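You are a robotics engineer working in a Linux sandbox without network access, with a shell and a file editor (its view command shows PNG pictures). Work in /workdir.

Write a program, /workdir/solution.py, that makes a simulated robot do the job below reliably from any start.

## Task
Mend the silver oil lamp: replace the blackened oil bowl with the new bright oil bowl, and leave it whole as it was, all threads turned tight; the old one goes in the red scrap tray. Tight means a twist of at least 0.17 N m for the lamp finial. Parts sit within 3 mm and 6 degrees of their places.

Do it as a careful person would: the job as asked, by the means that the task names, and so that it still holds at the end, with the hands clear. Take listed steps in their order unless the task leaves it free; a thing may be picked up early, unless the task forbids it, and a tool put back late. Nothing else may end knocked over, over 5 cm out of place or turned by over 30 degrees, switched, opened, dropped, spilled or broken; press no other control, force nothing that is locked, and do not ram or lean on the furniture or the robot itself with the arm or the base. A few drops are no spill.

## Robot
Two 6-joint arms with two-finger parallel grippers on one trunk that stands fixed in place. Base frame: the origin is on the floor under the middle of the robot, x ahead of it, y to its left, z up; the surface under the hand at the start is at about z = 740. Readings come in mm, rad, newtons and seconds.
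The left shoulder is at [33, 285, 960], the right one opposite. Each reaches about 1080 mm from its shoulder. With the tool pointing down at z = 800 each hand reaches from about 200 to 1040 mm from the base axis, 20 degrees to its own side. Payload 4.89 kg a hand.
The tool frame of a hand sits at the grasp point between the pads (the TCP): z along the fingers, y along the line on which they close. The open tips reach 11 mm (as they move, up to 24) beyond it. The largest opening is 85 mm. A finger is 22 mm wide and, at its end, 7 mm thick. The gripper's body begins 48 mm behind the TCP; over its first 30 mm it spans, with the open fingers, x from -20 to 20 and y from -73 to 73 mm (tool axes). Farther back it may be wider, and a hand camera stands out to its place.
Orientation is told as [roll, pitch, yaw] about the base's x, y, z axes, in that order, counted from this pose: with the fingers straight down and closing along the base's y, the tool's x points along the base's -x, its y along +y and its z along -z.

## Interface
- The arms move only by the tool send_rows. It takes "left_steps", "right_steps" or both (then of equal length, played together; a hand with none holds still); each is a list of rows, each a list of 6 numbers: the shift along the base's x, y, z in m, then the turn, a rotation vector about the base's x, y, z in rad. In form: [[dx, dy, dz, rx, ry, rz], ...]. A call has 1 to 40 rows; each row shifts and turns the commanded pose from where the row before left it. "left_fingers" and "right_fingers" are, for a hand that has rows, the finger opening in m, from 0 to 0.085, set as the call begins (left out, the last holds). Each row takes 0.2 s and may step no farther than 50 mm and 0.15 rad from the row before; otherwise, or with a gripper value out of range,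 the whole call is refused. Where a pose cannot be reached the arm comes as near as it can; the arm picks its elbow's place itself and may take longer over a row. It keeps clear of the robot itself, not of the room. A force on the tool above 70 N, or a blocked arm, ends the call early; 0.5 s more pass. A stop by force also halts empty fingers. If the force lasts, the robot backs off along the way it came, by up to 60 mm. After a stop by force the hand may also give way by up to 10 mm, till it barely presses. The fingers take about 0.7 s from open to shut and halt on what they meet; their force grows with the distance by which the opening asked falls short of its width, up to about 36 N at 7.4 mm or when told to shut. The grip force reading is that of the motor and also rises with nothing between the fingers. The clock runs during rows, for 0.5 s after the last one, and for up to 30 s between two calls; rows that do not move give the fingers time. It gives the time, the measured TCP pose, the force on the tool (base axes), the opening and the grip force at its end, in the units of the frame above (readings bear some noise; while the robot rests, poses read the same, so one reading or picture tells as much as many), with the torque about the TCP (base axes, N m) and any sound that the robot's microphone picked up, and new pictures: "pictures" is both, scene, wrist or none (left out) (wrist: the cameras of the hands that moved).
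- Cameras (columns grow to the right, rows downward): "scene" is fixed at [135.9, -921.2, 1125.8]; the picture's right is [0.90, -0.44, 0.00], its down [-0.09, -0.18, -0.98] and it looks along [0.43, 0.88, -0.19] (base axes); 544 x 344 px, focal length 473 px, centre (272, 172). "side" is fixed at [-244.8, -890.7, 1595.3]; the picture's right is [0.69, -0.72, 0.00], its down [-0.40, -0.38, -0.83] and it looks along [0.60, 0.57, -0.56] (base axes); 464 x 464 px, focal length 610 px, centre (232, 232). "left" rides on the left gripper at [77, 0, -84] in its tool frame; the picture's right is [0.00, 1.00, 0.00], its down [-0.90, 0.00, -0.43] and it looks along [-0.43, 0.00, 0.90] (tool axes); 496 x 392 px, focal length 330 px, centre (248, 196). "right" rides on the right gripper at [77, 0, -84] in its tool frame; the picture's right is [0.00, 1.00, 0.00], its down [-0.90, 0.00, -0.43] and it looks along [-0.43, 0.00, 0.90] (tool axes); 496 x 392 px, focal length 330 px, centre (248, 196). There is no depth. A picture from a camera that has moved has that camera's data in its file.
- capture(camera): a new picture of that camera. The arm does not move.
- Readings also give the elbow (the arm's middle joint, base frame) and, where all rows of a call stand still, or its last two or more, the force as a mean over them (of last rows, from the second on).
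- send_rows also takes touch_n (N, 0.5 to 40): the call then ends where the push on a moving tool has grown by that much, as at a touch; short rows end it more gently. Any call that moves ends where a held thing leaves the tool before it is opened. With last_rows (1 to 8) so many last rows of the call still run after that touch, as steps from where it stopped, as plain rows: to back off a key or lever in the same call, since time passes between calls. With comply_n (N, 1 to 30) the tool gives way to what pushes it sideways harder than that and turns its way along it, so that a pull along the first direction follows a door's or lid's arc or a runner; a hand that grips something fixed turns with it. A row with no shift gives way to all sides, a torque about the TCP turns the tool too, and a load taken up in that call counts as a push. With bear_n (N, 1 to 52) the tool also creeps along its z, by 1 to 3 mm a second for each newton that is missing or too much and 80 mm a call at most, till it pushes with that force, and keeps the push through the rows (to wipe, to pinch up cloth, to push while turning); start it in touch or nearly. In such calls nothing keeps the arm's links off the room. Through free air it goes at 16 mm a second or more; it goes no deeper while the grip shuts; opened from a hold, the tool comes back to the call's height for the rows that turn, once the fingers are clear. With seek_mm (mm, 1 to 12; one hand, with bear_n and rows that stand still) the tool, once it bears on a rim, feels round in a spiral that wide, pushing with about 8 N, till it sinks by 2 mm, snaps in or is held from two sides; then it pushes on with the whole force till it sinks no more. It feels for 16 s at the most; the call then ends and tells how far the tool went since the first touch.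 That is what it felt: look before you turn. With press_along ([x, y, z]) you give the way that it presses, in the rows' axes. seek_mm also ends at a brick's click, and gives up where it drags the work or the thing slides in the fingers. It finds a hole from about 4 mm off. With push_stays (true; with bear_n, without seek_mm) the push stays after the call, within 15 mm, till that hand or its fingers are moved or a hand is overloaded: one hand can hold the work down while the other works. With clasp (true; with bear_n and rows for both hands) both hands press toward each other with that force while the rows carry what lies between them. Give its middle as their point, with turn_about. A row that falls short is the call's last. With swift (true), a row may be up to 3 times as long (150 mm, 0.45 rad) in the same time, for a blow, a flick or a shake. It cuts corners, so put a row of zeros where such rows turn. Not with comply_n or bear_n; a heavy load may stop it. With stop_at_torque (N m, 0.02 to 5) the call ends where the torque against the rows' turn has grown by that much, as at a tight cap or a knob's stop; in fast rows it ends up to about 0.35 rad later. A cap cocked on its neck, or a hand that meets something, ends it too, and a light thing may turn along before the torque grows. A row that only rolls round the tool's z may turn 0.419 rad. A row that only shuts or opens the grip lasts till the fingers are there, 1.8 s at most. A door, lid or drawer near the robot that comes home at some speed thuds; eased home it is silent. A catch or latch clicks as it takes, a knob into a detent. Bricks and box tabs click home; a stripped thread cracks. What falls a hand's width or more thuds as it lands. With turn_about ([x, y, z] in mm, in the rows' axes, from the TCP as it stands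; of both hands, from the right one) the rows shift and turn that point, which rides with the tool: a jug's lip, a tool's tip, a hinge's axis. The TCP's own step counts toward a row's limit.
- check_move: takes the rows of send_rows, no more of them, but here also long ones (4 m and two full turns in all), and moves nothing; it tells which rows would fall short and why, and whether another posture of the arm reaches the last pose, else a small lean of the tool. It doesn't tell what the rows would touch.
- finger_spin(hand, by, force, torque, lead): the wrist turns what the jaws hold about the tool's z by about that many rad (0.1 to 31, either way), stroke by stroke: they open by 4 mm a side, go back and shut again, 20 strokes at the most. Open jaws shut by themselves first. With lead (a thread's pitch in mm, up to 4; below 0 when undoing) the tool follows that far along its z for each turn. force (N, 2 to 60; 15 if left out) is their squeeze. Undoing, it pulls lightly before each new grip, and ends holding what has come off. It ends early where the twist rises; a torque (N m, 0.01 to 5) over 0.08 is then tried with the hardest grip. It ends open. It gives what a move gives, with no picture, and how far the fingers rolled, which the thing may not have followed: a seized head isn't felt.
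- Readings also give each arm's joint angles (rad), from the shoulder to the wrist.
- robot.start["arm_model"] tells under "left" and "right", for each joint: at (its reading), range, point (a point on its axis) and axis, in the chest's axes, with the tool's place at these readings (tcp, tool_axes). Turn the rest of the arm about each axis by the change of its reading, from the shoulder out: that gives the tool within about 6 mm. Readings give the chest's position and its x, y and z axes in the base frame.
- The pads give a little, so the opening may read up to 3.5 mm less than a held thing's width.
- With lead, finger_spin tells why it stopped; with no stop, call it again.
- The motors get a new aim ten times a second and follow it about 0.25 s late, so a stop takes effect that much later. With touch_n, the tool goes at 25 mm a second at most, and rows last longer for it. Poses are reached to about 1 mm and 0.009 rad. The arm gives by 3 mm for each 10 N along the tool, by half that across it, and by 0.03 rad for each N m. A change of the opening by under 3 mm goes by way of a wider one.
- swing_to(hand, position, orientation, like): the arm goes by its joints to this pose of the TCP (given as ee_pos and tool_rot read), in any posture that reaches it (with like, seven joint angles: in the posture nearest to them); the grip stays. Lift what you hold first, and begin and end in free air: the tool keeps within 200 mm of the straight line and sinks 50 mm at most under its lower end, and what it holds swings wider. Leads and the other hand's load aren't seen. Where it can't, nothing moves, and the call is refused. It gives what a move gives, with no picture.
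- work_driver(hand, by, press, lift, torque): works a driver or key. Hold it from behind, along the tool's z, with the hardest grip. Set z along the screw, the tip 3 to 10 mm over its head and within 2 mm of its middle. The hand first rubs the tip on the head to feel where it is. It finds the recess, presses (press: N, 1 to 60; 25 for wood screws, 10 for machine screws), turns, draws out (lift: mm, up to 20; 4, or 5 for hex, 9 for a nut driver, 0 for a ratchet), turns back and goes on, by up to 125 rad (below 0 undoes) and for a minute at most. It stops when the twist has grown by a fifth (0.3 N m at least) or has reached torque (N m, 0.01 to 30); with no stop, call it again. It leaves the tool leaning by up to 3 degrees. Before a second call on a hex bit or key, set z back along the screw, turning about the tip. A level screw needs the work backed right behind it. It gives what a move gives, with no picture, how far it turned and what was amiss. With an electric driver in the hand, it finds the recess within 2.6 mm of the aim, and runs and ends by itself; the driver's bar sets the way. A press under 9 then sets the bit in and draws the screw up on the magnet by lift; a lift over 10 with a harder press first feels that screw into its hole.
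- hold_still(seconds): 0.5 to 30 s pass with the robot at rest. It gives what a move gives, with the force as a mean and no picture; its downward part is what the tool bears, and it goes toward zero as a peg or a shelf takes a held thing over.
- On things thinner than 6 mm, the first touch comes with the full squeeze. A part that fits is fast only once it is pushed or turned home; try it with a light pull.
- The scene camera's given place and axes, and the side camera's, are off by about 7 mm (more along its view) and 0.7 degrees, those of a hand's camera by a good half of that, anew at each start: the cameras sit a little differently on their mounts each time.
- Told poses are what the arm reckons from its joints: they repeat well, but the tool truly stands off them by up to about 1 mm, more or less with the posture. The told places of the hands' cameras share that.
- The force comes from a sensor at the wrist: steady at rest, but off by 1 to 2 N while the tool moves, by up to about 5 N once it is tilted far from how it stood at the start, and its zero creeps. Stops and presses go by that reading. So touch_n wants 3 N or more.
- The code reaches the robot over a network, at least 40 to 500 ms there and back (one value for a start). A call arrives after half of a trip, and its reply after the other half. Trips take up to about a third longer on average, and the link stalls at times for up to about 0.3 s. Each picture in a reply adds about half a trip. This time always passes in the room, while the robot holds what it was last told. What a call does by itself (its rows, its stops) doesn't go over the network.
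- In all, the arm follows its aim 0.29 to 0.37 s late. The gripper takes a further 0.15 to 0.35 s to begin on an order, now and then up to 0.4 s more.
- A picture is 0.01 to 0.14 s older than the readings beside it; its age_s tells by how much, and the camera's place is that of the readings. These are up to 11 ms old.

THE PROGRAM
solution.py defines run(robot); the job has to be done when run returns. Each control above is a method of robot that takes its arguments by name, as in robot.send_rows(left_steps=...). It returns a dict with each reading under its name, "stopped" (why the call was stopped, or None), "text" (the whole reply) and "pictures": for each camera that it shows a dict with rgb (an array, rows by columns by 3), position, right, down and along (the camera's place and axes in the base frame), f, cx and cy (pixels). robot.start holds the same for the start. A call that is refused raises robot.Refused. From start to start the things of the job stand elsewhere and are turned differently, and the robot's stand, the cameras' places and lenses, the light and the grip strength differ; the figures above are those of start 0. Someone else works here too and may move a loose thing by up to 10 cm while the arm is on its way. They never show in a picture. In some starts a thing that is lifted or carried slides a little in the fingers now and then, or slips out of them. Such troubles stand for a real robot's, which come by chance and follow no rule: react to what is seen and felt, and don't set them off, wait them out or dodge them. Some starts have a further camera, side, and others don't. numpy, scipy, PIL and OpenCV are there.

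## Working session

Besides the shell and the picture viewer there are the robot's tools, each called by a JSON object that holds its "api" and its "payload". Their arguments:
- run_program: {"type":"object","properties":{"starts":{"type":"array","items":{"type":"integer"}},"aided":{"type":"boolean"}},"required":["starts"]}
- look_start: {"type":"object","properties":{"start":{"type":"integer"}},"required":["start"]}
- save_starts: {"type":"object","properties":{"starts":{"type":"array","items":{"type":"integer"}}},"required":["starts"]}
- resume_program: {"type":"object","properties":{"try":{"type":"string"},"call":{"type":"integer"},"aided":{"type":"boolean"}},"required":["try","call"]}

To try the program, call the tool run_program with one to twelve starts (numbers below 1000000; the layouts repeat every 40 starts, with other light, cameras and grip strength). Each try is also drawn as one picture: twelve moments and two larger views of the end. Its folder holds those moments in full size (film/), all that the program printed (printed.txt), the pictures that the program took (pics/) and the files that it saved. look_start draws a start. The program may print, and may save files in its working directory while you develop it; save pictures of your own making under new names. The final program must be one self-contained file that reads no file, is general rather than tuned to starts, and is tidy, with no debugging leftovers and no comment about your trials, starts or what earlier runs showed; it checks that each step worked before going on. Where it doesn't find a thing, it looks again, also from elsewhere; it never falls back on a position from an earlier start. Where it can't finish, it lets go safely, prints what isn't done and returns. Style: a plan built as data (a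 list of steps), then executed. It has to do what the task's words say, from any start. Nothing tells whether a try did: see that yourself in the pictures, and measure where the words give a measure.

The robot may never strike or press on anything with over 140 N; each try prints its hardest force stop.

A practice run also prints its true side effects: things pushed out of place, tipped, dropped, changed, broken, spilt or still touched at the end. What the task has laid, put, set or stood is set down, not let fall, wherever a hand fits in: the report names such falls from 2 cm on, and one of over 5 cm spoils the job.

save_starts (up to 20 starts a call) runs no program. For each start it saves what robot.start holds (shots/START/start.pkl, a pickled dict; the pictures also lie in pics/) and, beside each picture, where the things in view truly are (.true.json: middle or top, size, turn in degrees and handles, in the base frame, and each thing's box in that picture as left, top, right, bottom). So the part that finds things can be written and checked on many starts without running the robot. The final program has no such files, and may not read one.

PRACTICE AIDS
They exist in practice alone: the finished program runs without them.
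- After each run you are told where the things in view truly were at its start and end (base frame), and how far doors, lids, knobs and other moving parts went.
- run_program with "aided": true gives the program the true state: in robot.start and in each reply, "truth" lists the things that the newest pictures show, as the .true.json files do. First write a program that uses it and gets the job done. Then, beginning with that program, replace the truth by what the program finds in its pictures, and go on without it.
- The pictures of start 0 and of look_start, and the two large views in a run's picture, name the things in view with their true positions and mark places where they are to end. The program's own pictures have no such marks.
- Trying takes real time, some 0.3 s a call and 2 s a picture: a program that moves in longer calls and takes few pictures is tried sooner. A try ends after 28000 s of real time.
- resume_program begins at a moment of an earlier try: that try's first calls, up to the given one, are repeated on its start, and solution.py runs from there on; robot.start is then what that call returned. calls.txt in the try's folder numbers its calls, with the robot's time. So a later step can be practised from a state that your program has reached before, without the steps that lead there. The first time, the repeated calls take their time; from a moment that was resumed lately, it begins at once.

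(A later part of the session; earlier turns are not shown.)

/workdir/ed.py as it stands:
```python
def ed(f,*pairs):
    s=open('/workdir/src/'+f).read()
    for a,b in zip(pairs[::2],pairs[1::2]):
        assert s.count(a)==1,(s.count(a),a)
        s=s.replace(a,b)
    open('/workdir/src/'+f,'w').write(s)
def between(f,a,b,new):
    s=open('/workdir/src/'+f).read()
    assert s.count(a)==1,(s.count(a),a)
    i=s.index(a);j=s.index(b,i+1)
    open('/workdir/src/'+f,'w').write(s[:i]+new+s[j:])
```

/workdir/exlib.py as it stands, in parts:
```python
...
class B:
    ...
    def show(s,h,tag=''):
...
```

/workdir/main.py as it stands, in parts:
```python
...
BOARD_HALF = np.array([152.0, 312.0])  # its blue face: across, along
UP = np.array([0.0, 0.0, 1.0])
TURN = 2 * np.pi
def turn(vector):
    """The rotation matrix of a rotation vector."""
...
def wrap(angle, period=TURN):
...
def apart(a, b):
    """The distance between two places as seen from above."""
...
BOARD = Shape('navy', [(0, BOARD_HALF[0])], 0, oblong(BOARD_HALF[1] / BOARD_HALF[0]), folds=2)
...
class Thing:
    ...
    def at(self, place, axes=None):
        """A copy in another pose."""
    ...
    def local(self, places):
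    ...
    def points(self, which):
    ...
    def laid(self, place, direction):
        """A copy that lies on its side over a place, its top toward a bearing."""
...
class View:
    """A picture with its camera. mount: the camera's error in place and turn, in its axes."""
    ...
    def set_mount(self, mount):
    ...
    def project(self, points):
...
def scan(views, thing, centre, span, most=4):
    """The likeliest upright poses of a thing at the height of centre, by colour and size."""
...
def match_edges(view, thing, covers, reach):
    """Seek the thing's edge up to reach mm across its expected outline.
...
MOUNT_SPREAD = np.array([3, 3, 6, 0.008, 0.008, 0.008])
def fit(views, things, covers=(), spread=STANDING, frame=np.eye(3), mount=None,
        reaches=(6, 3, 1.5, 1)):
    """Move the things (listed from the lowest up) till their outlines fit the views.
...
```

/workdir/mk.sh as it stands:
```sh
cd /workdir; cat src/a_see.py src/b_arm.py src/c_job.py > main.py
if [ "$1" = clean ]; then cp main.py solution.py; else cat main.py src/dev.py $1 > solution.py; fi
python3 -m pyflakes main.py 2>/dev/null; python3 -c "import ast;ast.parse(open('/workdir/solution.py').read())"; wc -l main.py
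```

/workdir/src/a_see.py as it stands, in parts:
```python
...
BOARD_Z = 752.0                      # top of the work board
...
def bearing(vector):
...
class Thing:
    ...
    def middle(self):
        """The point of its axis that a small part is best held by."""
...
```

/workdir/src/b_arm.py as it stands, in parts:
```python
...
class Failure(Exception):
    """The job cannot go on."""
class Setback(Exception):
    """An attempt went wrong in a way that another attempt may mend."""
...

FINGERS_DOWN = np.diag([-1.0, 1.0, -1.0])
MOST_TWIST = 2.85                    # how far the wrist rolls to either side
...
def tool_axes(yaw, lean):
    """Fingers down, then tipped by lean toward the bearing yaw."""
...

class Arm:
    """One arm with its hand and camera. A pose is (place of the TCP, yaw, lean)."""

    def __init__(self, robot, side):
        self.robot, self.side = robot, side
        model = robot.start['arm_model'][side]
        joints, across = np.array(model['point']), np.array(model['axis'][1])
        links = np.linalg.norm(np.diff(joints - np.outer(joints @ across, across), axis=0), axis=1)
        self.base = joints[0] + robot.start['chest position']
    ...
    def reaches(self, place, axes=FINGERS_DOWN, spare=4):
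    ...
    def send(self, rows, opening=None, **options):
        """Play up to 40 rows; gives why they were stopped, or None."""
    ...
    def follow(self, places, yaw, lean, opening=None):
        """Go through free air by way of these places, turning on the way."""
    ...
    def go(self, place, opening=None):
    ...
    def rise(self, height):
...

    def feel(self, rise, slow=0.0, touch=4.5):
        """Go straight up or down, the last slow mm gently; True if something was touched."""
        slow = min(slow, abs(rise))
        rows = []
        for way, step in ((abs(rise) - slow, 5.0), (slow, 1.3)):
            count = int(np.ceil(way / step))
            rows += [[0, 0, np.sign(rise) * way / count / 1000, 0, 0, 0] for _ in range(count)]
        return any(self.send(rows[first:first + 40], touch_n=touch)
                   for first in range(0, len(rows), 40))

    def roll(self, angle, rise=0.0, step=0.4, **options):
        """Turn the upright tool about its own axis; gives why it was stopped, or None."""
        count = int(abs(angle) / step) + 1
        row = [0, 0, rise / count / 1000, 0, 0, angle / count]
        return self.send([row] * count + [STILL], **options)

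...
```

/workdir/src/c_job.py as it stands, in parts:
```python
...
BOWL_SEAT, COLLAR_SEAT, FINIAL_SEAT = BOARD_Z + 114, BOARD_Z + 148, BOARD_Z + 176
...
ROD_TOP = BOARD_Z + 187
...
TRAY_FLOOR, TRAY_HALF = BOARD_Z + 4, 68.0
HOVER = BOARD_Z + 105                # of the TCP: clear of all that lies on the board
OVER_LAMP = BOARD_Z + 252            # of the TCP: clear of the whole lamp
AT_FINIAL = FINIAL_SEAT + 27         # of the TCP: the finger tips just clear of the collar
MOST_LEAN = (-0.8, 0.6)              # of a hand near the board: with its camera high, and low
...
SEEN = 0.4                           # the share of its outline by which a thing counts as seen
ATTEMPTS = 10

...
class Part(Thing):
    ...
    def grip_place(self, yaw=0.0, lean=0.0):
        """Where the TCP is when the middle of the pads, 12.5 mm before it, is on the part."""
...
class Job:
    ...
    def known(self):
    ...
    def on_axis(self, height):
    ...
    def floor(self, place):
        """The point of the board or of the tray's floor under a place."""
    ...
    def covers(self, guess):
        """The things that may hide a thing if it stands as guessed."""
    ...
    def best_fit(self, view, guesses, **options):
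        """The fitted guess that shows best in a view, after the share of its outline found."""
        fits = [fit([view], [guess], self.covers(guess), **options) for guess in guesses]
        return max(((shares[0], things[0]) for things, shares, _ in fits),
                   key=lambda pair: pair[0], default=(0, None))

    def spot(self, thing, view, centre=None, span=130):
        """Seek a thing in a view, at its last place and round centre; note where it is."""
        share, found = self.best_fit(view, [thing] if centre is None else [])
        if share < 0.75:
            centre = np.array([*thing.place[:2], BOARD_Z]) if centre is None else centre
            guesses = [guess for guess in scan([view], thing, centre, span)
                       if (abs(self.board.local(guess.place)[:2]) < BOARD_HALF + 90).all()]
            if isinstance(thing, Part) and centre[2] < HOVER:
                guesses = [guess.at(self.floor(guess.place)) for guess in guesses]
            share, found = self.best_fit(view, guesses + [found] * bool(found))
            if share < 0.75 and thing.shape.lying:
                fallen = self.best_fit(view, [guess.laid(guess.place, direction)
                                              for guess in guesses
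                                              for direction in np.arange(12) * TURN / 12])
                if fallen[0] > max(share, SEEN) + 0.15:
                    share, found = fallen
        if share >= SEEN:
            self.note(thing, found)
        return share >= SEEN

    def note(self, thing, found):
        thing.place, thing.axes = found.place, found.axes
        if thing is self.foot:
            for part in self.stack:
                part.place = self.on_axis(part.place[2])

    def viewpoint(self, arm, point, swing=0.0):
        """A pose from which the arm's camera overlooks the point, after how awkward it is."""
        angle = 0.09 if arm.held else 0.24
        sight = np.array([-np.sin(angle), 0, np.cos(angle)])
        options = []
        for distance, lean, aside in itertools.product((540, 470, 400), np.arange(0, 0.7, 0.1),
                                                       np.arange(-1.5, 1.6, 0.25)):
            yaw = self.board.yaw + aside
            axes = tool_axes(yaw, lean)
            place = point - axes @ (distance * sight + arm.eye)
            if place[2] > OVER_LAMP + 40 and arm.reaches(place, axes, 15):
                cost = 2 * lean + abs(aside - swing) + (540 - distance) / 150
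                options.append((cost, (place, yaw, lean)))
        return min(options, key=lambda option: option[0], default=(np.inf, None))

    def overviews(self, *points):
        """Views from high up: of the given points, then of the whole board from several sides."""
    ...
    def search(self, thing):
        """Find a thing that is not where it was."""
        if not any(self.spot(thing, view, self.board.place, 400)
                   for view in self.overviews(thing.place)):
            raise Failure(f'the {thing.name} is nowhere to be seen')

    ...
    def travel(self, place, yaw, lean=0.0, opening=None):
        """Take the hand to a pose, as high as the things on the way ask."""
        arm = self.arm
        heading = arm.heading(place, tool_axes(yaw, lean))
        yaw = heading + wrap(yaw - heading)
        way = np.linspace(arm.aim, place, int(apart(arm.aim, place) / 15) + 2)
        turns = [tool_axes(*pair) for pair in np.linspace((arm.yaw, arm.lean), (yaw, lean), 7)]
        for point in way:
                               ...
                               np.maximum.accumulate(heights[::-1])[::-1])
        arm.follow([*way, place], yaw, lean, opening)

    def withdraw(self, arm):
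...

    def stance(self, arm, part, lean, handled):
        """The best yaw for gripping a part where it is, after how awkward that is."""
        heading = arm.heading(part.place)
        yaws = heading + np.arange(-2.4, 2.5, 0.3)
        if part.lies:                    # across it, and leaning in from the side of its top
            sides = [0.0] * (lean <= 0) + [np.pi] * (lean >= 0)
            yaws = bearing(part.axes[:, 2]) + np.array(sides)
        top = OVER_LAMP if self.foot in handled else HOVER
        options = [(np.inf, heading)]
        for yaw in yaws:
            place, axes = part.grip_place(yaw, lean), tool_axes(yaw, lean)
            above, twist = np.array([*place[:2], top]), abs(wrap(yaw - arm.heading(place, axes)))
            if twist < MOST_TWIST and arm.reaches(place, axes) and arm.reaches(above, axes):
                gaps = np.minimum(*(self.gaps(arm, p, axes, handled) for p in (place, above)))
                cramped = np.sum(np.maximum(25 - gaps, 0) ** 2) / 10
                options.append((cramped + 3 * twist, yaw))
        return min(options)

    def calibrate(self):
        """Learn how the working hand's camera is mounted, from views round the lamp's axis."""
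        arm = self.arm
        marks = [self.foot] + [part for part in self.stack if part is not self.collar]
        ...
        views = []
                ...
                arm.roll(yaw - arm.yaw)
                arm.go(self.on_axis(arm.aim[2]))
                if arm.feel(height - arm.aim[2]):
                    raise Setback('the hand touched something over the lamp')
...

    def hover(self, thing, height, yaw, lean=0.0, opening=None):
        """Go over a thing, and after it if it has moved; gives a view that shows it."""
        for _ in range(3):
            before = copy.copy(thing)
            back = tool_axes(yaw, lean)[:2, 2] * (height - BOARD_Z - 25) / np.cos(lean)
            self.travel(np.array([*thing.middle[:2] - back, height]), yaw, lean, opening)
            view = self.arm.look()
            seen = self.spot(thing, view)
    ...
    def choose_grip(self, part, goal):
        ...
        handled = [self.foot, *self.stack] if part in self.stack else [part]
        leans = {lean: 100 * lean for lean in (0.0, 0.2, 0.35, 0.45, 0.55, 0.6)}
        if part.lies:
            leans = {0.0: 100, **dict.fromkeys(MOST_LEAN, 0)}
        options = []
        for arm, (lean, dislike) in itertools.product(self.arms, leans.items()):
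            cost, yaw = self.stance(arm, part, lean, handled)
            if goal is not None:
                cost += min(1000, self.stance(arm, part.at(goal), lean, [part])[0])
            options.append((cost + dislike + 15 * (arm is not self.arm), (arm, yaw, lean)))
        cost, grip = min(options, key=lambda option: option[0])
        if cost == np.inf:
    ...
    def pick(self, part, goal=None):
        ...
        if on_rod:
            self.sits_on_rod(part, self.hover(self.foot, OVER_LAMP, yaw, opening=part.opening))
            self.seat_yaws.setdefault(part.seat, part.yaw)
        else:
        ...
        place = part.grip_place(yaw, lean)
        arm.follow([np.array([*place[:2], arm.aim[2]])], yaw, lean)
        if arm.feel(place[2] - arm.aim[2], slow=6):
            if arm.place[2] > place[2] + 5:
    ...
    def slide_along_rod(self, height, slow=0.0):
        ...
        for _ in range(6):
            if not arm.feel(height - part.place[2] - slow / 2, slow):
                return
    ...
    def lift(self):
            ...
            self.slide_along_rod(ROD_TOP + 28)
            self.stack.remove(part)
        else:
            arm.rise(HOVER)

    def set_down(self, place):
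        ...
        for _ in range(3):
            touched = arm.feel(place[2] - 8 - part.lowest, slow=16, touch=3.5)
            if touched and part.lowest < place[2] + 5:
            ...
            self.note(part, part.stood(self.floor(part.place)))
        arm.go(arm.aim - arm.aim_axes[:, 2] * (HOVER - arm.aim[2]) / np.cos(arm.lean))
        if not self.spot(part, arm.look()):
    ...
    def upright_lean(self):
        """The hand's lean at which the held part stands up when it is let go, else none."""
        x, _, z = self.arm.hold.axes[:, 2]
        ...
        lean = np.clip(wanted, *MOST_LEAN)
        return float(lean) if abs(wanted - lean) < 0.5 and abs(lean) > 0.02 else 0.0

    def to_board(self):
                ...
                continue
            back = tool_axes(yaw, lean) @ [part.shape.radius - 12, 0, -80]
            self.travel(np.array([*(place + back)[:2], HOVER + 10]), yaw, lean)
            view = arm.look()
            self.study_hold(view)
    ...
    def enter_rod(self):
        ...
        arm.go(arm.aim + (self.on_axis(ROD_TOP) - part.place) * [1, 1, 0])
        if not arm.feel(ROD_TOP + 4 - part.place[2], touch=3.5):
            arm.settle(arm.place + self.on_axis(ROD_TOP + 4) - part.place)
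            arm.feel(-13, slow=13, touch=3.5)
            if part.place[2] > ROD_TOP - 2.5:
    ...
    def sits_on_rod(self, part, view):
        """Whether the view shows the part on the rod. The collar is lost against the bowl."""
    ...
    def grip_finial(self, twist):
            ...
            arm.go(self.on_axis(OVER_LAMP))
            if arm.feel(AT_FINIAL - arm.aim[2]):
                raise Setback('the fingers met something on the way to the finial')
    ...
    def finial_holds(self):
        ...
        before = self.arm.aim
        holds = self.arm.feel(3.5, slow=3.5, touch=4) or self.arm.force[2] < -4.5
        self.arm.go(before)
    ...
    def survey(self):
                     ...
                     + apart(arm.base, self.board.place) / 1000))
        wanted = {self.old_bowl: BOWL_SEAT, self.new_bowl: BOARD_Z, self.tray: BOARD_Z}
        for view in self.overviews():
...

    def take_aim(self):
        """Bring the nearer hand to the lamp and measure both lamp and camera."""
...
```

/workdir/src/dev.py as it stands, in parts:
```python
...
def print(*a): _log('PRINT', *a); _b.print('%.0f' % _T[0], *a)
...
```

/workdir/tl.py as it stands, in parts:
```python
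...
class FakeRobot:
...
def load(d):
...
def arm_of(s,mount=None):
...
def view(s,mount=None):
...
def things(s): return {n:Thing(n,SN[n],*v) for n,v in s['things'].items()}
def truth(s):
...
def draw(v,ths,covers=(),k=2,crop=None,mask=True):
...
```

```bash
cd /workdir && cat > t_fp.py <<'EOF'
from tl import *
def job_of(s):
    j=Job(FakeRobot());j.arm=arm_of(s);B=things(s)
    for t in (j.board,j.foot,j.tray,j.old_bowl,j.new_bowl,j.collar,j.finial):
        if t.name in B: t.place,t.axes=B[t.name].place,B[t.name].axes
    j.stack=[t for t in (j.old_bowl,j.new_bowl,j.collar,j.finial) if t.name in s['stack']]
    return j
if __name__=='__main__':
  for d in sorted(glob.glob('runs/01[2345]_start*')):
    S=load(d);n=0
    for i,s in enumerate(S[:-1]):
        if 'overviews' not in s['where']: continue
        n+=1
        if n>3: break
        j=job_of(S[max(i,5)]);v=view(s,S[5]['mount'] if S[5]['cam']==s['cam'] else None);T=truth(s);out=[]
        for t in (j.finial,j.collar,j.new_bowl):
            gs=[g for g in scan([v],t,j.board.place,400) if (abs(j.board.local(g.place)[:2])<BOARD_HALF+90).all()]
            tp=fp=fl=0;w=None
            for g in gs:
                sh,f=j.best_fit(v,[g])
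                l=j.best_fit(v,[g.laid(g.place,a) for a in np.arange(12)*TURN/12])[0] if t.shape.lying else 0
                if t.name in T and apart(f.place,T[t.name].place)<25 and T[t.name].place[2]<800: tp=max(tp,sh,l)
                elif max(sh,l)>max(fp,fl): fp,fl,w=sh,l,j.board.local(f.place)[:2].round().astype(int)
            out.append('%s T%.2f F%.2f/%.2f %s'%(t.name[:3],tp,fp,fl,w if max(fp,fl)>.4 else ''))
        print(d[5:],i,*out)
EOF
python3 t_fp.py
```

```text
012_start0 0 fin T0.00 F0.00/0.00  col T0.00 F0.38/0.66 [ 214 -260] bri T0.97 F0.44/0.00 [ 244 -156]
012_start0 13 fin T0.71 F0.38/0.61 [ 85 332] col T0.00 F0.39/0.52 [-48  30] bri T0.97 F0.45/0.00 [-78  10]
012_start0 15 fin T0.73 F0.38/0.49 [ 91 331] col T0.00 F0.28/0.54 [ 209 -255] bri T0.97 F0.50/0.00 [-78   9]
012_start1 0 fin T0.00 F0.00/0.00  col T0.00 F0.17/0.40 [ 217 -135] bri T0.97 F0.00/0.00 
012_start1 37 fin T0.62 F0.29/0.42 [175 333] col T0.00 F0.09/0.40 [-223  326] bri T0.00 F0.21/0.00 
012_start1 38 fin T0.65 F0.00/0.00  col T0.00 F0.17/0.37  bri T0.00 F0.11/0.00 
012_start2 0 fin T0.00 F0.00/0.00  col T0.00 F0.15/0.42 [32 -2] bri T1.00 F0.17/0.00 
012_start2 34 fin T0.66 F0.35/0.50 [155 324] col T0.00 F0.12/0.45 [-216  359] bri T0.00 F0.14/0.00 
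012_start2 35 fin T0.77 F0.00/0.00  col T0.00 F0.08/0.38  bri T0.00 F0.21/0.00 
012_start4 0 fin T0.00 F0.00/0.00  col T0.00 F0.27/0.66 [ 195 -221] bri T0.96 F0.08/0.00 
012_start4 32 fin T0.73 F0.40/0.59 [137 325] col T0.00 F0.35/0.58 [ 206 -226] bri T0.00 F0.17/0.00 
012_start4 34 fin T0.00 F0.00/0.00  col T0.00 F0.17/0.49 [ 212 -230] bri T0.00 F0.53/0.00 [ 241 -213]
012_start5 0 fin T0.00 F0.00/0.00  col T0.00 F0.20/0.56 [-69 -14] bri T0.93 F0.06/0.00 
012_start5 32 fin T0.76 F0.00/0.00  col T0.00 F0.20/0.53 [201 272] bri T0.00 F0.17/0.00 
012_start5 33 fin T0.80 F0.00/0.00  col T0.00 F0.23/0.52 [207 270] bri T0.00 F0.30/0.00 
012_start9 0 fin T0.00 F0.84/0.78 [26 88] col T0.00 F0.21/0.46 [204 103] bri T0.96 F0.38/0.00 
012_start9 36 fin T0.78 F0.30/0.42 [235 331] col T0.00 F0.12/0.40  bri T0.00 F0.30/0.00 
012_start9 37 fin T0.81 F0.28/0.46 [ 53 353] col T0.00 F0.13/0.47 [197 107] bri T0.00 F0.25/0.00 
013_start0 0 fin T0.00 F0.00/0.00  col T0.00 F0.24/0.62 [ 211 -262] bri T0.96 F0.42/0.00 [ 243 -157]
013_start0 1 fin T0.00 F0.88/0.89 [ -45 -102] col T0.00 F0.22/0.44 [-41  17] bri T0.96 F0.41/0.00 [-82  11]
013_start1 0 fin T0.00 F0.00/0.00  col T0.00 F0.16/0.38  bri T0.97 F0.00/0.00 
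013_start3 0 fin T0.00 F0.00/0.00  col T0.00 F0.40/0.57 [-67  33] bri T1.00 F0.00/0.00 
013_start4 0 fin T0.00 F0.00/0.00  col T0.00 F0.50/0.53 [-89  75] bri T0.97 F0.00/0.00 
013_start6 0 fin T0.00 F0.00/0.82 [132 -12] col T0.00 F0.29/0.55 [ 21 -42] bri T0.98 F0.47/0.00 [23 -5]
013_start7 0 fin T0.00 F0.00/0.00  col T0.00 F0.30/0.62 [-51 -31] bri T0.97 F0.50/0.00 [-39   0]
014_start10 0 fin T0.00 F0.00/0.00  col T0.00 F0.42/0.63 [-79  11] bri T0.98 F0.34/0.00 
014_start11 0 fin T0.00 F0.00/0.00  col T0.00 F0.19/0.61 [ 12 -38] bri T0.89 F0.48/0.00 [14 -1]
014_start12 0 fin T0.00 F0.00/0.00  col T0.00 F0.37/0.62 [-69 -17] bri T0.95 F0.00/0.00 
014_start13 0 fin T0.00 F0.00/0.00  col T0.00 F0.20/0.42 [227 148] bri T0.97 F0.00/0.00 
014_start14 0 fin T0.00 F0.00/0.00  col T0.00 F0.20/0.50 [22 21] bri T1.00 F0.53/0.00 [ 19 -14]
014_start15 0 fin T0.00 F0.00/0.00  col T0.00 F0.35/0.55 [-70  10] bri T1.00 F0.54/0.00 [-41  -1]
014_start8 0 fin T0.00 F0.00/0.00  col T0.00 F0.37/0.61 [-69 -24] bri T0.96 F0.09/0.00 
014_start9 0 fin T0.00 F0.91/0.75 [16 82] col T0.00 F0.19/0.46 [196 101] bri T0.96 F0.43/0.00 [-93  43]
015_start16 0 fin T0.00 F0.37/0.42 [226 333] col T0.00 F0.25/0.52 [-100   64] bri T0.96 F0.60/0.00 [-72  77]
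015_start16 26 fin T0.00 F0.43/0.46 [102 332] col T0.00 F0.29/0.56 [-87 115] bri T0.97 F0.16/0.00 
015_start16 28 fin T0.60 F0.38/0.51 [ 67 342] col T0.00 F0.37/0.44 [-54 121] bri T0.98 F0.41/0.00 [-52  97]
015_start17 0 fin T0.00 F0.00/0.00  col T0.00 F0.20/0.34  bri T1.00 F0.06/0.00 
015_start18 0 fin T0.00 F0.95/0.90 [166 -33] col T0.00 F0.25/0.47 [ 49 -55] bri T1.00 F0.54/0.00 [221 -97]
015_start19 0 fin T0.00 F0.00/0.00  col T0.00 F0.40/0.61 [-67  28] bri T0.97 F0.23/0.00 
015_start19 17 fin T0.82 F0.34/0.51 [110 344] col T0.00 F0.25/0.42 [-34  39] bri T0.97 F0.32/0.00 
015_start19 19 fin T0.83 F0.37/0.54 [122 347] col T0.00 F0.25/0.43 [-34  39] bri T0.97 F0.30/0.00 
015_start20 0 fin T0.00 F0.00/0.00  col T0.00 F0.42/0.63 [-112   35] bri T0.88 F0.16/0.00 
015_start20 16 fin T0.00 F0.46/0.59 [158 336] col T0.00 F0.21/0.56 [-101   16] bri T0.96 F0.17/0.00 
015_start20 22 fin T0.00 F0.47/0.50 [ 71 342] col T0.00 F0.17/0.40  bri T0.98 F0.17/0.00 
015_start22 0 fin T0.00 F1.00/0.93 [140 -35] col T0.00 F0.35/0.58 [ 32 -58] bri T1.00 F0.50/0.00 [ 28 -20]
```

```bash
cd /workdir && for d in runs/01[345]_start*; do awk '/>take_aim/{exit} /best_fit/{printf "%s %s ", $3, $4}' $d/log.txt; echo; done | tr -d '(,' | awk '{print}' | paste - - ; python3 - <<'EOF'
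from tl import *
for d in sorted(glob.glob('runs/01[34]_start*')):
    S=load(d);last={}
    for s in S:
        T=truth(s);B=things(s)
        for n,t in T.items():
            if n in last and t.place[2]<760 and last[n].place[2]<760 and apart(t.place,last[n].place)>8: print(d,n,B['work board'].local(last[n].place),B['work board'].local(t.place),'lamp',apart(t.place,T['lamp'].place).round(),s['where'][-2:])
            last[n]=t
EOF
```

```text
0.57 blackened 0.96 bright 0.40 scrap 0.48 scrap 	0.84 blackened 0.81 bright 0.87 scrap 
0.46 blackened 1.00 bright 0.54 scrap 	0.64 blackened 0.97 bright 0.90 scrap 
0.53 blackened 0.98 bright 0.42 scrap 	0.83 blackened 0.76 bright 0.89 scrap 
0.88 blackened 0.99 bright 0.90 scrap 	0.81 blackened 0.82 bright 0.80 scrap 
0.58 blackened 0.95 bright 0.52 scrap 	0.74 blackened 0.97 bright 0.57 scrap 
0.64 blackened 1.00 bright 0.69 scrap 	0.88 blackened 1.00 bright 0.84 scrap 
0.69 blackened 0.96 bright 0.65 scrap 	0.68 blackened 0.96 bright 0.58 scrap 
0.61 blackened 0.96 bright 0.92 scrap 	0.87 blackened 0.92 bright 0.75 scrap 
0.49 blackened 1.00 bright 0.62 scrap 	0.63 blackened 0.97 bright 0.43 scrap 
0.74 blackened 0.88 bright 0.65 scrap 	0.52 blackened 1.00 bright 0.56 scrap 
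runs/013_start7 collar [-20. 240.   0.] [-18. 186.   0.] lamp 188.0 ['w', 'pick']
runs/014_start10 bright bowl [ 94. 209.   0.] [ 42. 239.   0.] lamp 270.0 ['pick', 'hover']
runs/014_start13 bright bowl [149. 135.   0.] [105. 167.   0.] lamp 239.0 ['w', 'pick']
runs/014_start14 bright bowl [ 38. 129.   0.] [-26. 172.   0.] lamp 198.0 ['w', 'pick']
```

```bash
cd /workdir && cat > t_sv.py <<'EOF'
from tl import *
import json
rows=[]
for n in range(30):
    st=pickle.load(open(f'shots/{n}/start.pkl','rb'));T={}
    for f in glob.glob(f'shots/{n}/pics/*.true.json'):
        d=json.load(open(f))
        for t in (d if isinstance(d,list) else d.get('things',d.get('truth'))): T[t['name']]=t
    b=T['blue work board'];Bt=Thing('b',BOARD,np.array(b['centre'],float),turn(np.radians(b['yaw']+90)*UP))
    g=scan([View(p) for p in st['pictures'].values()],Thing('b',BOARD),np.array([650,0,752.]),750,1)[0]
    c=lambda k:np.array(T[k].get('centre') or T[k]['top']) if k in T else np.full(3,np.nan)
    print(n,'err',Bt.local(g.place)[:2].round(),'%.0f'%np.degrees(wrap(g.yaw-Bt.yaw,np.pi)),'bowl',Bt.local(c('bright oil bowl')).round(),'lamp',Bt.local(c('lamp foot'))[:2].round(),'tray',Bt.local(c('scrap tray'))[:2].round(),'d %.0f'%apart(c('lamp foot'),c('bright oil bowl')))
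EOF
python3 t_sv.py | sed 's/  */ /g; s/\. / /g; s/\.\]/]/g' | paste - -; python3 - <<'EOF'
from tl import *
ims=[]
for d in ('013_start0','013_start6','015_start19','013_start3'):
    S=load('runs/'+d);v=view(S[0]);B=things(S[2]);T=truth(S[0])
    cov=[B['collar'],B['finial']]
    for n,cv in (('scrap tray',[B['blackened bowl']]),('blackened bowl',cov)):
        a=fit([v],[T[n]],cv);b=fit([v],[T[n]],cv,spread=np.array([30,30,10,0,0,.5]))
        print(d,n,'%.2f %.2f'%(a[1][0],b[1][0]),a[0][0].place-T[n].place,b[0][0].place-T[n].place,'mount',S[8]['mount'][:3],S[8]['cam']==S[0]['cam'])
        ims.append(draw(v,a[0],cv,k=2,crop=(a[0][0].place+[0,0,14],100)))
cv2.imwrite('v/sv.png',np.vstack([np.hstack(ims[0::2]),np.hstack(ims[1::2])]))
EOF
```

```text
013_start0 scrap tray 0.54 0.94 [ 2.5 -1.4  0. ] [  7.9  -8.6 -14.6] mount [ 0.8 -2.1 -8.2] True
013_start0 blackened bowl 0.54 0.87 [ 4.7 -2.2  0. ] [  5.6  -3.4 -11.4] mount [ 0.8 -2.1 -8.2] True
013_start6 scrap tray 0.61 0.88 [-1.1 -0.4  0. ] [  4.3  -6.5 -14. ] mount [ 2.4 -1.3 -6.4] True
013_start6 blackened bowl 0.57 0.99 [ 0.1 -1.8  0. ] [  4.9  -2.8 -15.8] mount [ 2.4 -1.3 -6.4] True
015_start19 scrap tray 0.56 0.85 [-3.8 -0.5  0. ] [  1.2  -2.9 -13.5] mount [ 0.2  1.7 -2.3] True
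015_start19 blackened bowl 0.65 0.93 [-1.5  0.7  0. ] [-0.3  0.5 -8.6] mount [ 0.2  1.7 -2.3] True
013_start3 scrap tray 0.57 0.81 [ 1.3 -0.8  0. ] [  4.4  -4.  -18. ] mount [ 0.3 -1.  -9.7] True
013_start3 blackened bowl 0.48 0.93 [ 0.8 -0.3  0. ] [  2.3   1.4 -16.5] mount [ 0.3 -1.  -9.7] TrueTraceback (most recent call last):
  File "/workdir/t_sv.py", line 9, in <module>
    b=T['blue work board'];Bt=Thing('b',BOARD,np.array(b['centre'],float),turn(np.radians(b['yaw']+90)*UP))
      ~^^^^^^^^^^^^^^^^^^^
KeyError: 'blue work board'
```

View /workdir/v/sv.png

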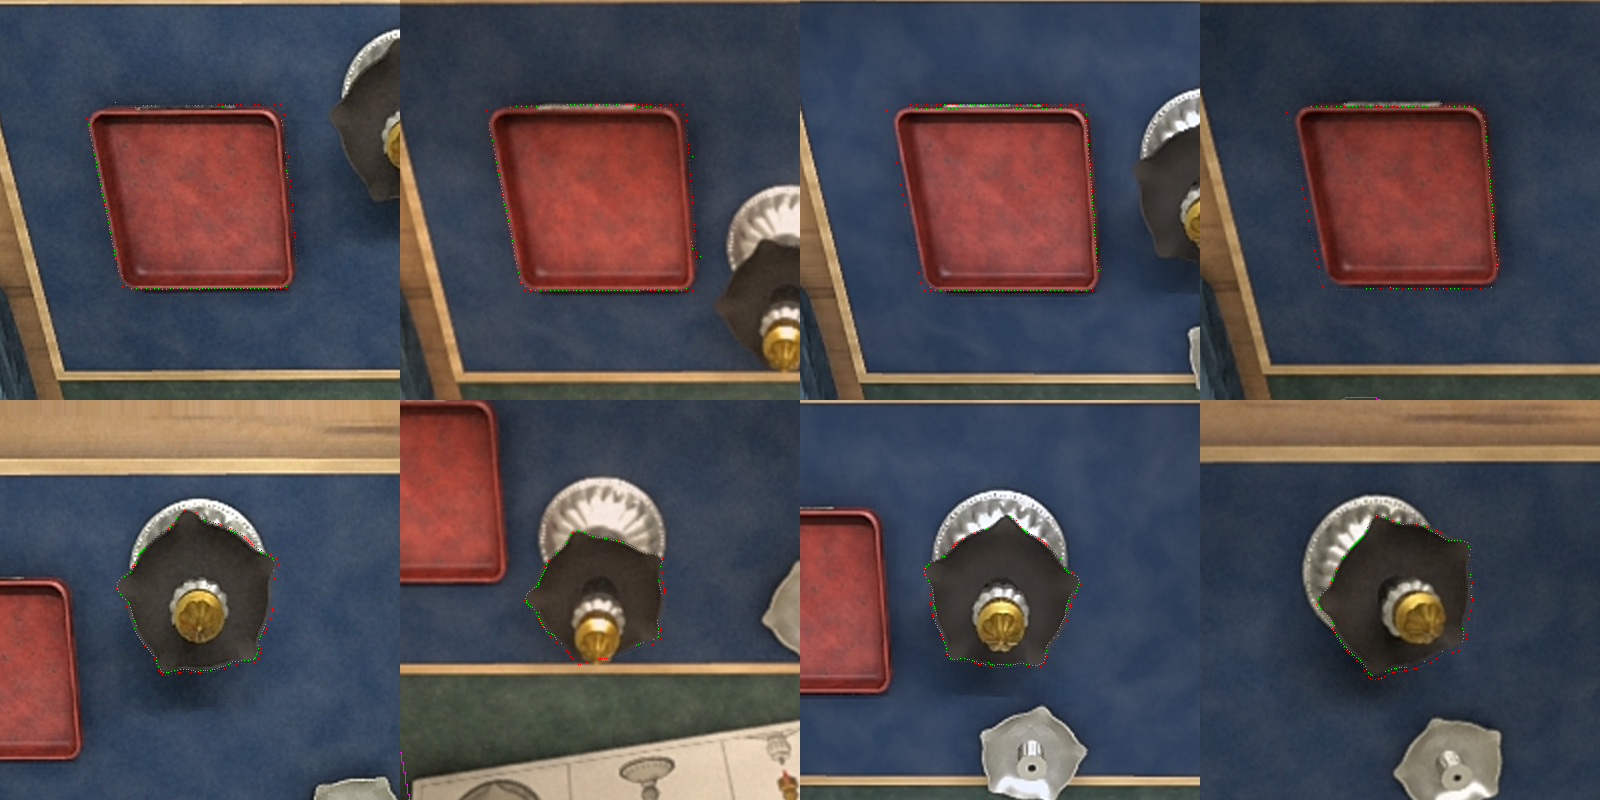

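```bash
cd /workdir && cat > t_foc.py <<'EOF'
from tl import *
from scipy.optimize import least_squares
def proj(self,points):
    local=(points-self.eye)@self.axes;u=local[...,:2]/np.maximum(local[...,2:],1)
    return self.centre+self.focal*(1+G[0])*u*(1+G[1]*np.minimum((u*u).sum(-1,keepdims=True),1.5))
View.project=proj
for d in sorted(glob.glob('runs/01[345]_start*')):
    G=[0,0]
    S=load(d);ks=[i for i,s in enumerate(S) if 'calibrate' in s['where']][:4]
    m=S[ks[-1]+1]['mount'];B=things(S[ks[-1]+1]);V=[view(S[i],m) for i in ks]
    th=[B['lamp'],B['blackened bowl'],B['finial']]
    M_=[(i,v,*match_edges(v,t,th[i+1:]+[B['collar']],1.5)) for i,t in enumerate(th) for v in V]
    out=[]
    for use in ([0,0],[1,0],[1,1]):
        def res(p):
            G[:]=p[6:8]*use*[.03,.05]
            for v in V: v.set_mount(p[:6]*MOUNT_SPREAD)
            now=[t.at(t.place+[*p[8+2*i:10+2*i],0]) for i,t in enumerate(th)]
            return np.concatenate([((v.project(now[i].points(w))-e)*n).sum(1) for i,v,w,e,n,_ in M_]+[p[:8]*.5])
        r=least_squares(res,np.r_[m/MOUNT_SPREAD,np.zeros(8)],loss='cauchy',f_scale=.5)
        out.append('mad %.2f m%s f%+.1f%% k%+.3f |'%(np.median(abs(r.fun)),r.x[:3]*MOUNT_SPREAD[:3],r.x[6]*3,r.x[7]*.05))
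    print(d[5:],*out)
EOF
python3 t_foc.py | sed 's/  */ /g; s/f[+-]0.0% //; s/k[+-]0.000 //g'
```

```text
013_start0 mad 0.26 m[ 0.8 -2.2 -8.2] | mad 0.27 m[ 0.8 -2.2 -7.7] f-0.4% | mad 0.26 m[ 0.8 -1.9 -7.3] f-0.9% k+0.048 |
013_start1 mad 0.37 m[ 0.5 -1.7 2.6] | mad 0.36 m[ 0.5 -1.7 3.1] f-0.4% | mad 0.37 m[ 0.5 -1.3 3.3] f-0.9% k+0.054 |
013_start3 mad 0.25 m[ 0.3 -1. -9.7] | mad 0.25 m[ 0.3 -1. -9.7] f-0.0% | mad 0.25 m[ 0.3 -1. -9.6] f-0.1% k+0.003 |
013_start4 mad 0.25 m[-1.9 -4.4 -4.2] | mad 0.22 m[-2. -4.5 -3.6] f-0.4% | mad 0.22 m[-1.9 -4.1 -3.6] f-0.7% k+0.048 |
013_start6 mad 0.27 m[ 2.5 -1.3 -6.4] | mad 0.26 m[ 2.5 -1.3 -6.6] f+0.1% | mad 0.27 m[ 2.5 -1. -6.4] f-0.2% k+0.027 |
013_start7 mad 0.29 m[-5.7 -4.8 10.4] | mad 0.29 m[-5.7 -4.7 9.8] f+0.5% | mad 0.27 m[-5.7 -4. 9.6] f-0.1% k+0.078 |
014_start10 mad 0.25 m[-1.9 -2.9 5.2] | mad 0.26 m[-1.8 -2.9 5.3] f-0.1% | mad 0.26 m[-1.8 -2.7 5.3] f-0.2% k+0.022 |
014_start11 mad 0.36 m[-0.4 -2.7 5.2] | mad 0.33 m[-0.4 -2.5 4.6] f+0.5% | mad 0.34 m[-0.4 -2.3 4.7] f+0.2% k+0.030 |
014_start12 mad 0.22 m[ 4. -2.3 -5.8] | mad 0.22 m[ 4. -2.3 -5.7] f-0.1% | mad 0.22 m[ 4. -2.2 -5.6] f-0.2% k+0.015 |
014_start13 mad 0.26 m[-0.2 3.1 0.7] | mad 0.27 m[-0.2 3. 1. ] f-0.2% | mad 0.26 m[-0.2 3.1 1.1] f-0.3% k+0.013 |
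014_start14 mad 0.24 m[ 0.7 0.1 -1.5] | mad 0.21 m[ 0.7 0.1 -1.1] f-0.3% | mad 0.21 m[ 0.7 -0.2 -1.2] f-0.0% k-0.029 |
014_start15 mad 0.21 m[-0.8 -3.2 3.3] | mad 0.21 m[-0.8 -3.2 3.1] f+0.1% | mad 0.19 m[-0.8 -2.8 3.1] f-0.2% k+0.047 |
014_start8 mad 0.27 m[-0.9 -2.4 -4.5] | mad 0.28 m[-0.9 -2.4 -4.8] f+0.3% | mad 0.27 m[-0.9 -2. -4.6] f-0.3% k+0.053 |
014_start9 mad 0.25 m[-1. -1.1 -0.4] | mad 0.25 m[-1. -1.2 0.3] f-0.5% | mad 0.24 m[-1. -1.3 0.3] f-0.4% k-0.008 |
015_start16 mad 0.25 m[ 0.1 2.9 -1.8] | mad 0.25 m[ 0.1 2.9 -1.4] f-0.2% | mad 0.24 m[ 0.2 3.1 -1.2] f-0.6% k+0.028 |
015_start17 mad 0.27 m[ 1.5 -0.3 7.1] | mad 0.28 m[ 1.5 -0.2 6.8] f+0.2% | mad 0.28 m[ 1.5 -0.2 6.8] f+0.2% k-0.003 |
015_start18 mad 0.23 m[ 3.5 -2. -9.7] | mad 0.24 m[ 3.5 -2. -9.6] f-0.1% | mad 0.24 m[ 3.5 -2.1 -9.6] f-0.0% k-0.004 |
015_start19 mad 0.25 m[ 0.2 1.7 -2.3] | mad 0.23 m[ 0.2 1.7 -1.9] f-0.3% | mad 0.23 m[ 0.2 1.8 -1.8] f-0.4% k+0.013 |
015_start20 mad 0.33 m[ 0.5 -2.3 -2. ] | mad 0.34 m[ 0.5 -2.3 -1.8] f-0.2% | mad 0.32 m[ 0.5 -2.2 -1.7] f-0.3% k+0.014 |
015_start22 mad 0.25 m[-1.6 -0.1 -8.7] | mad 0.24 m[-1.6 -0.1 -8.3] f-0.3% | mad 0.23 m[-1.6 0. -8.2] f-0.4% k+0.018 |
```

```bash
cd /workdir && sed -i "s/    b=T\['blue work board'\];/    if 'blue work board' not in T: continue\n    b=T['blue work board'];/" t_sv.py && python3 t_sv.py | sed 's/  */ /g; s/\. / /g; s/\.\]/]/g'; python3 - <<'EOF'
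from tl import *
for d in sorted(glob.glob('runs/01[345]_start*')):
    S=load(d);v=view(S[0]);B=things(S[2]);T=truth(S[0]);b=B['work board']
    r=fit([v],[b],[],reaches=(30,15,8,4,2),mount=np.zeros(6));f=r[0][0]
    print(d[5:],'%.2f'%r[1][0],b.local(f.place)[:2].round(),'%.0f'%np.degrees(f.yaw-b.yaw),'bowl',f.local(B['bright bowl'].place)[:2].round(),'lamp',f.local(B['lamp'].place)[:2].round())
EOF
```

```text
1 err [1 0] 0 bowl [ 2 148 23] lamp [-87 -3] tray [ -10 -160] d 175
4 err [-3 10] 0 bowl [118 78 23] lamp [-51 85] tray [ 4 -81] d 169
10 err [-3 6] 0 bowl [ 91 215 23] lamp [-52 -11] tray [ -10 -160] d 267
15 err [ 5 -4] 0 bowl [ 15 206 23] lamp [-26 -7] tray [ -10 -160] d 217
16 err [-5 6] 0 bowl [113 69 23] lamp [-69 91] tray [-42 -78] d 183
19 err [-5 -4] 0 bowl [124 26 23] lamp [-40 -1] tray [ -10 -160] d 166
22 err [ 3 12] 0 bowl [ -4 137 23] lamp [ 44 -11] tray [ -10 -160] d 156
26 err [ 5 -12] 0 bowl [ 80 198 23] lamp [55 -7] tray [ -10 -160] d 207
013_start0 0.93 [18. -8.] 0 bowl [115. 139.] lamp [-88.   7.]
013_start1 0.95 [ 9. -0.] -0 bowl [ -9. 151.] lamp [-99.  -5.]
013_start3 0.99 [20. -3.] 0 bowl [ 74. 153.] lamp [-87.  79.]
013_start4 0.91 [15. -9.] -0 bowl [112.  78.] lamp [-65.  81.]
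013_start6 0.94 [12.  2.] 0 bowl [ 78. 171.] lamp [ 20. -11.]
013_start7 0.94 [14.  7.] 0 bowl [114. 179.] lamp [-37.  -5.]
014_start10 0.97 [13. -4.] -0 bowl [ 82. 220.] lamp [-60.  -9.]
014_start11 0.96 [13.  2.] -0 bowl [ 89. 196.] lamp [12. -5.]
014_start12 0.97 [13. -4.] 0 bowl [ 84. 206.] lamp [-56.  11.]
014_start13 0.92 [12.  4.] 0 bowl [134. 136.] lamp [-64. -11.]
014_start14 0.96 [11. -2.] -0 bowl [ 28. 128.] lamp [ 19. -15.]
014_start15 0.98 [5. 6.] 0 bowl [  6. 208.] lamp [-35.  -8.]
014_start8 0.94 [14.  4.] -0 bowl [122. 183.] lamp [-51.   2.]
014_start9 0.91 [-2. -7.] -0 bowl [103.  69.] lamp [-75.  53.]
015_start16 0.91 [ 9. -6.] 0 bowl [103.  69.] lamp [-78.  94.]
015_start17 0.96 [2. 2.] 0 bowl [ 52. 180.] lamp [-79.   6.]
015_start18 0.89 [13. -6.] -0 bowl [ 30. 161.] lamp [ 44. -16.]
015_start19 0.90 [11.  3.] -0 bowl [115.  28.] lamp [-47.   3.]
015_start20 0.95 [12. -5.] -0 bowl [ 98. 134.] lamp [-89.  44.]
015_start22 0.90 [  5. -10.] 0 bowl [-14. 136.] lamp [ 36. -11.]
```

```bash
cd /workdir && python3 - <<'EOF'
from ed import *
between('b_arm.py','    def feel(','    def roll(','''    def feel(self, shift, slow=0.0, touch=4.5):
        """Go straight on by shift, the last slow mm gently; True if something was touched."""
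        length = np.linalg.norm(shift).round(1)
        slow, rows = min(slow, length), []
        for way, step in ((length - slow, 5.0), (slow, 1.3)):
            count = int(np.ceil(way / step))
            rows += [[*shift * way / length / count / 1000, 0, 0, 0] for _ in range(count)]
        return any(self.send(rows[first:first + 40], touch_n=touch)
                   for first in range(0, len(rows), 40))

''')
ed('b_arm.py','''class Arm:''','''def backed_off(place, axes, height=HOVER):
    """Where the TCP gets to when the tool is drawn back along its axis up to a height."""
    return place + axes[:, 2] * (height - place[2]) / axes[2, 2]


class Arm:''','''FINGERS_DOWN = np.diag''','''HOVER = BOARD_Z + 105                # of the TCP: clear of all that lies on the board
FINGERS_DOWN = np.diag''')
ed('c_job.py','''HOVER = BOARD_Z + 105                # of the TCP: clear of all that lies on the board
''','',
'''ATTEMPTS = 10''','''PLAINLY_SEEN = 0.6                   # the same, where the whole board is searched for it
ATTEMPTS = 10''',
'''        fits = [fit([view], [guess], self.covers(guess), **options) for guess in guesses]
''','''        mount = None if self.arm.calibrated else self.arm.mount
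        fits = [fit([view], [g], self.covers(g), mount=mount, **options) for g in guesses]
''')
between('c_job.py','    def spot(','    def note(','''    def has_room(self, guess):
        """Whether a guess is over the board, and not inside another thing of its colour."""
        alike = [t for t in self.known() if t.shape.colour == guess.shape.colour
                 and t.name != guess.name and t not in self.stack and t is not self.arm.held]
        return ((abs(self.board.local(guess.place)[:2]) < BOARD_HALF + 20).all()
                and all(apart(guess.place, t.middle) > 0.75 * (guess.shape.radius + t.shape.radius)
                        for t in alike))

    def spot(self, thing, view, level=None):
        """Seek a thing in a view and note where it is; False if it does not show.

        It is sought round its last place or, given a level, all over the board at that height.
        """
        if level is None:
            centre, span, least, last = self.floor(thing.place), 130, SEEN, [thing]
        else:
            centre, span, least, last = [*self.board.place[:2], level], 400, PLAINLY_SEEN, []
        share, found = self.best_fit(view, last)
        if share < 0.7:
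            guesses = [g for g in scan([view], thing, centre, span) if self.has_room(g)][:4]
            if isinstance(thing, Part) and centre[2] < HOVER:
                guesses = [guess.at(self.floor(guess.place)) for guess in guesses]
            share, found = self.best_fit(view, guesses + last)
            if share < 0.55 and thing.shape.lying:
                fallen = self.best_fit(view, [guess.laid(guess.place, direction)
                                              for guess in guesses
                                              for direction in np.arange(12) * TURN / 12])
                if fallen[0] > max(share + 0.1, least + 0.05):
                    share, found = fallen
        if share >= least:
            self.note(thing, found)
        return share >= least

''')
ed('a_see.py','most=4','most=12')
ed('c_job.py','''        if not any(self.spot(thing, view, self.board.place, 400)
                   for view in self.overviews(thing.place)):''','''        if not any(self.spot(thing, view, BOARD_Z) for view in self.overviews(thing.place)):''',
'''        arm.follow([*way, place], yaw, lean, opening)
''','''        arm.rise(way[0, 2])
        arm.follow(way[1:], yaw, lean, opening)
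        if arm.feel(place - arm.aim):
            raise Setback('the hand touched something on its way down')
''',
'''                arm.go(self.on_axis(arm.aim[2]))
                if arm.feel(height - arm.aim[2]):''','''                arm.go(self.on_axis(arm.aim[2]))
                if arm.feel(self.on_axis(height) - arm.aim):''',
'''            back = tool_axes(yaw, lean)[:2, 2] * (height - BOARD_Z - 25) / np.cos(lean)
            self.travel(np.array([*thing.middle[:2] - back, height]), yaw, lean, opening)
''','''            self.travel(backed_off(thing.middle + over * UP, tool_axes(yaw, lean), height),
                        yaw, lean, opening)
''','''    def hover(self, thing, height, yaw, lean=0.0, opening=None):
        """Go over a thing, and after it if it has moved; gives a view that shows it."""
''','''    def hover(self, thing, height, yaw, lean=0.0, opening=None, over=0.0):
        """Point the hand at a thing, or so far over it, from a height; gives a view that shows it."""
''',
'''            self.sits_on_rod(part, self.hover(self.foot, OVER_LAMP, yaw, opening=part.opening))
''','''            view = self.hover(self.foot, OVER_LAMP, yaw, lean, part.opening, part.seat - BOARD_Z)
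            self.sits_on_rod(part, view)
''',
'''        arm.follow([np.array([*place[:2], arm.aim[2]])], yaw, lean)
        if arm.feel(place[2] - arm.aim[2], slow=6):''','''        arm.follow([backed_off(place, tool_axes(yaw, lean), arm.aim[2])], yaw, lean)
        if arm.feel(place - arm.aim, slow=6):''',
'arm.feel(height - part.place[2] - slow / 2, slow)','arm.feel((height - part.place[2] - slow / 2) * UP, slow)',
'''            self.stack.remove(part)
        else:
            arm.rise(HOVER)
''','''            self.stack.remove(part)
        elif arm.aim[2] < HOVER:
            arm.go(backed_off(arm.aim, arm.aim_axes))
''',
'arm.feel(place[2] - 8 - part.lowest, slow=16, touch=3.5)','arm.feel((place[2] - 8 - part.lowest) * UP, slow=16, touch=3.5)',
'arm.go(arm.aim - arm.aim_axes[:, 2] * (HOVER - arm.aim[2]) / np.cos(arm.lean))','arm.go(backed_off(arm.aim, arm.aim_axes))',
'arm.feel(ROD_TOP + 4 - part.place[2], touch=3.5)','arm.feel((ROD_TOP + 4 - part.place[2]) * UP, touch=3.5)',
'arm.feel(-13, slow=13','arm.feel(-13 * UP, slow=13',
'arm.feel(AT_FINIAL - arm.aim[2])','arm.feel(self.on_axis(AT_FINIAL) - arm.aim)',
'self.arm.feel(3.5, slow','self.arm.feel(3.5 * UP, slow',
'''        """The hand's lean at which the held part stands up when it is let go, else none."""''','''        """The hand's lean at which the held part stands when let go; failing that, its own."""''',
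'''        return float(lean) if abs(wanted - lean) < 0.5 and abs(lean) > 0.02 else 0.0
''','''        return lean * (abs(lean) > 0.02) if abs(wanted - lean) < 0.5 else self.arm.lean
''',
'''            back = tool_axes(yaw, lean) @ [part.shape.radius - 12, 0, -80]
            self.travel(np.array([*(place + back)[:2], HOVER + 10]), yaw, lean)
''','''            axes = tool_axes(yaw, lean)
            self.travel(backed_off(place + (part.shape.radius - 8) * axes[:, 0], axes), yaw, lean)
''')
between('c_job.py','    def stance(','    def calibrate(','''    def stance(self, arm, part, lean, handled):
        """The best yaw for gripping a part where it is, after how awkward that is."""
        heading = arm.heading(part.place)
        yaws = heading + np.arange(-2.4, 2.5, 0.3)
        if part.lies:
            yaws = bearing(part.axes[:, 2]) + np.array([0, np.pi])
        top = OVER_LAMP if self.foot in handled else HOVER
        options = [(np.inf, heading)]
        for yaw in yaws:
            place, axes = part.grip_place(yaw, lean), tool_axes(yaw, lean)
            way = [place, backed_off(place, axes, top)]
            twist = abs(wrap(yaw - arm.heading(place, axes)))
            if twist < MOST_TWIST and all(arm.reaches(p, axes) for p in (*way, [*place[:2], top])):
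                gaps = np.minimum(*(self.gaps(arm, p, axes, handled) for p in way))
                cramped = np.sum(np.maximum(25 - gaps, 0) ** 2) / 10
                # Only a hand that comes from the side of a part's top can stand it up.
                useless = axes[:, 2] @ part.axes[:, 2] > -0.3
                options.append((cramped + 3 * twist + 100 * useless, yaw))
        return min(options)

''')
ed('c_job.py','''        leans = {lean: 100 * lean for lean in (0.0, 0.2, 0.35, 0.45, 0.55, 0.6)}
        if part.lies:
            leans = {0.0: 100, **dict.fromkeys(MOST_LEAN, 0)}
        options = []
        for arm, (lean, dislike) in itertools.product(self.arms, leans.items()):
''','''        leans = (0.0, *MOST_LEAN) if part.lies else (0.0, 0.2, 0.35, 0.45, 0.55, 0.6)
        options = []
        for arm, lean in itertools.product(self.arms, leans):
''','''            options.append((cost + dislike + 15 * (arm is not self.arm), (arm, yaw, lean)))
''','''            cost += (0 if part.lies else 100 * lean) + 15 * (arm is not self.arm)
            options.append((cost, (arm, yaw, lean)))
''')
between('c_job.py','        wanted = {self.old_bowl','    def take_aim(','''        wanted = [self.new_bowl, self.tray]
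        for view in self.overviews():
            if not self.stack and self.spot(self.old_bowl, view, BOWL_SEAT):
                self.foot.place = np.array([*self.old_bowl.place[:2], BOARD_Z])
                self.collar.place = self.on_axis(COLLAR_SEAT)
                self.finial.place = self.on_axis(FINIAL_SEAT)
                self.stack = [self.old_bowl, self.collar, self.finial]
            if self.stack:
                wanted = [thing for thing in wanted if not self.spot(thing, view, BOARD_Z)]
            if not wanted:
                return
        raise Failure(f'the {(wanted[0] if self.stack else self.foot).name} is nowhere to be seen')

''')
EOF
sh mk.sh; cat > t_sv2.py <<'EOF'
from t_fp import *
log=[]
bf=Job.best_fit
def w(s,*a,**k):
    r=bf(s,*a,**k);log.append(r[0]);return r
Job.best_fit=w
for d in sorted(glob.glob('runs/%s_start*'%sys.argv[1])):
    S=load(d);j=Job(FakeRobot());j.arm=arm_of(S[0]);j.board=things(S[0])['work board'];v=view(S[0]);T=truth(S[0]);o=[];t0=time.time()
    for t,z in ((j.old_bowl,BOWL_SEAT),(j.new_bowl,BOARD_Z),(j.tray,BOARD_Z)):
        ok=j.spot(t,v,z);o.append('%.2f/%.0f'%(log[-1],apart(t.place,T[t.name].place) if ok else -1))
        if t is j.old_bowl:
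            j.foot.place=np.array([*t.place[:2],752]);j.collar.place=j.on_axis(900);j.finial.place=j.on_axis(928);j.stack=[t,j.collar,j.finial]
    print(d[5:],*o,'%.1fs'%(time.time()-t0))
EOF
python3 t_sv2.py '01[2345]' | paste - -
```

```text
1269 main.py
012_start0 0.86/4 0.97/4 0.94/14 0.6s	012_start1 0.87/1 1.00/4 0.84/4 0.6s
012_start2 0.92/2 1.00/3 0.77/6 0.6s	012_start4 0.88/5 0.97/6 0.93/8 0.5s
012_start5 0.86/5 0.93/4 0.91/7 0.5s	012_start9 0.86/3 0.96/4 0.73/7 0.5s
013_start0 0.84/4 0.97/3 0.94/13 0.5s	013_start1 0.88/2 1.00/5 0.88/4 0.5s
013_start3 0.94/4 1.00/2 0.80/7 0.5s	013_start4 0.89/7 0.97/6 0.89/6 0.6s
013_start6 0.89/3 0.98/5 0.88/9 0.5s	013_start7 0.90/7 0.96/2 0.74/6 0.6s
014_start10 0.87/4 0.98/2 0.85/2 0.5s	014_start11 0.87/1 0.91/6 0.90/2 0.5s
014_start12 0.89/1 0.95/3 0.83/9 0.5s	014_start13 0.89/5 0.97/6 0.95/3 0.5s
014_start14 0.87/3 1.00/3 0.90/10 0.5s	014_start15 0.90/3 1.00/1 0.84/4 0.5s
014_start8 0.91/2 0.96/2 0.76/3 0.5s	014_start9 0.84/5 0.96/6 0.86/7 0.5s
015_start16 0.96/6 0.96/5 0.93/6 0.5s	015_start17 0.83/5 1.00/9 0.75/7 0.5s
015_start18 0.85/5 1.00/4 0.82/11 0.5s	015_start19 0.92/3 0.97/1 0.84/6 0.5s
015_start20 0.93/0 0.93/6 0.84/8 0.5s	015_start22 0.86/2 1.00/2 0.84/6 0.5s
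```

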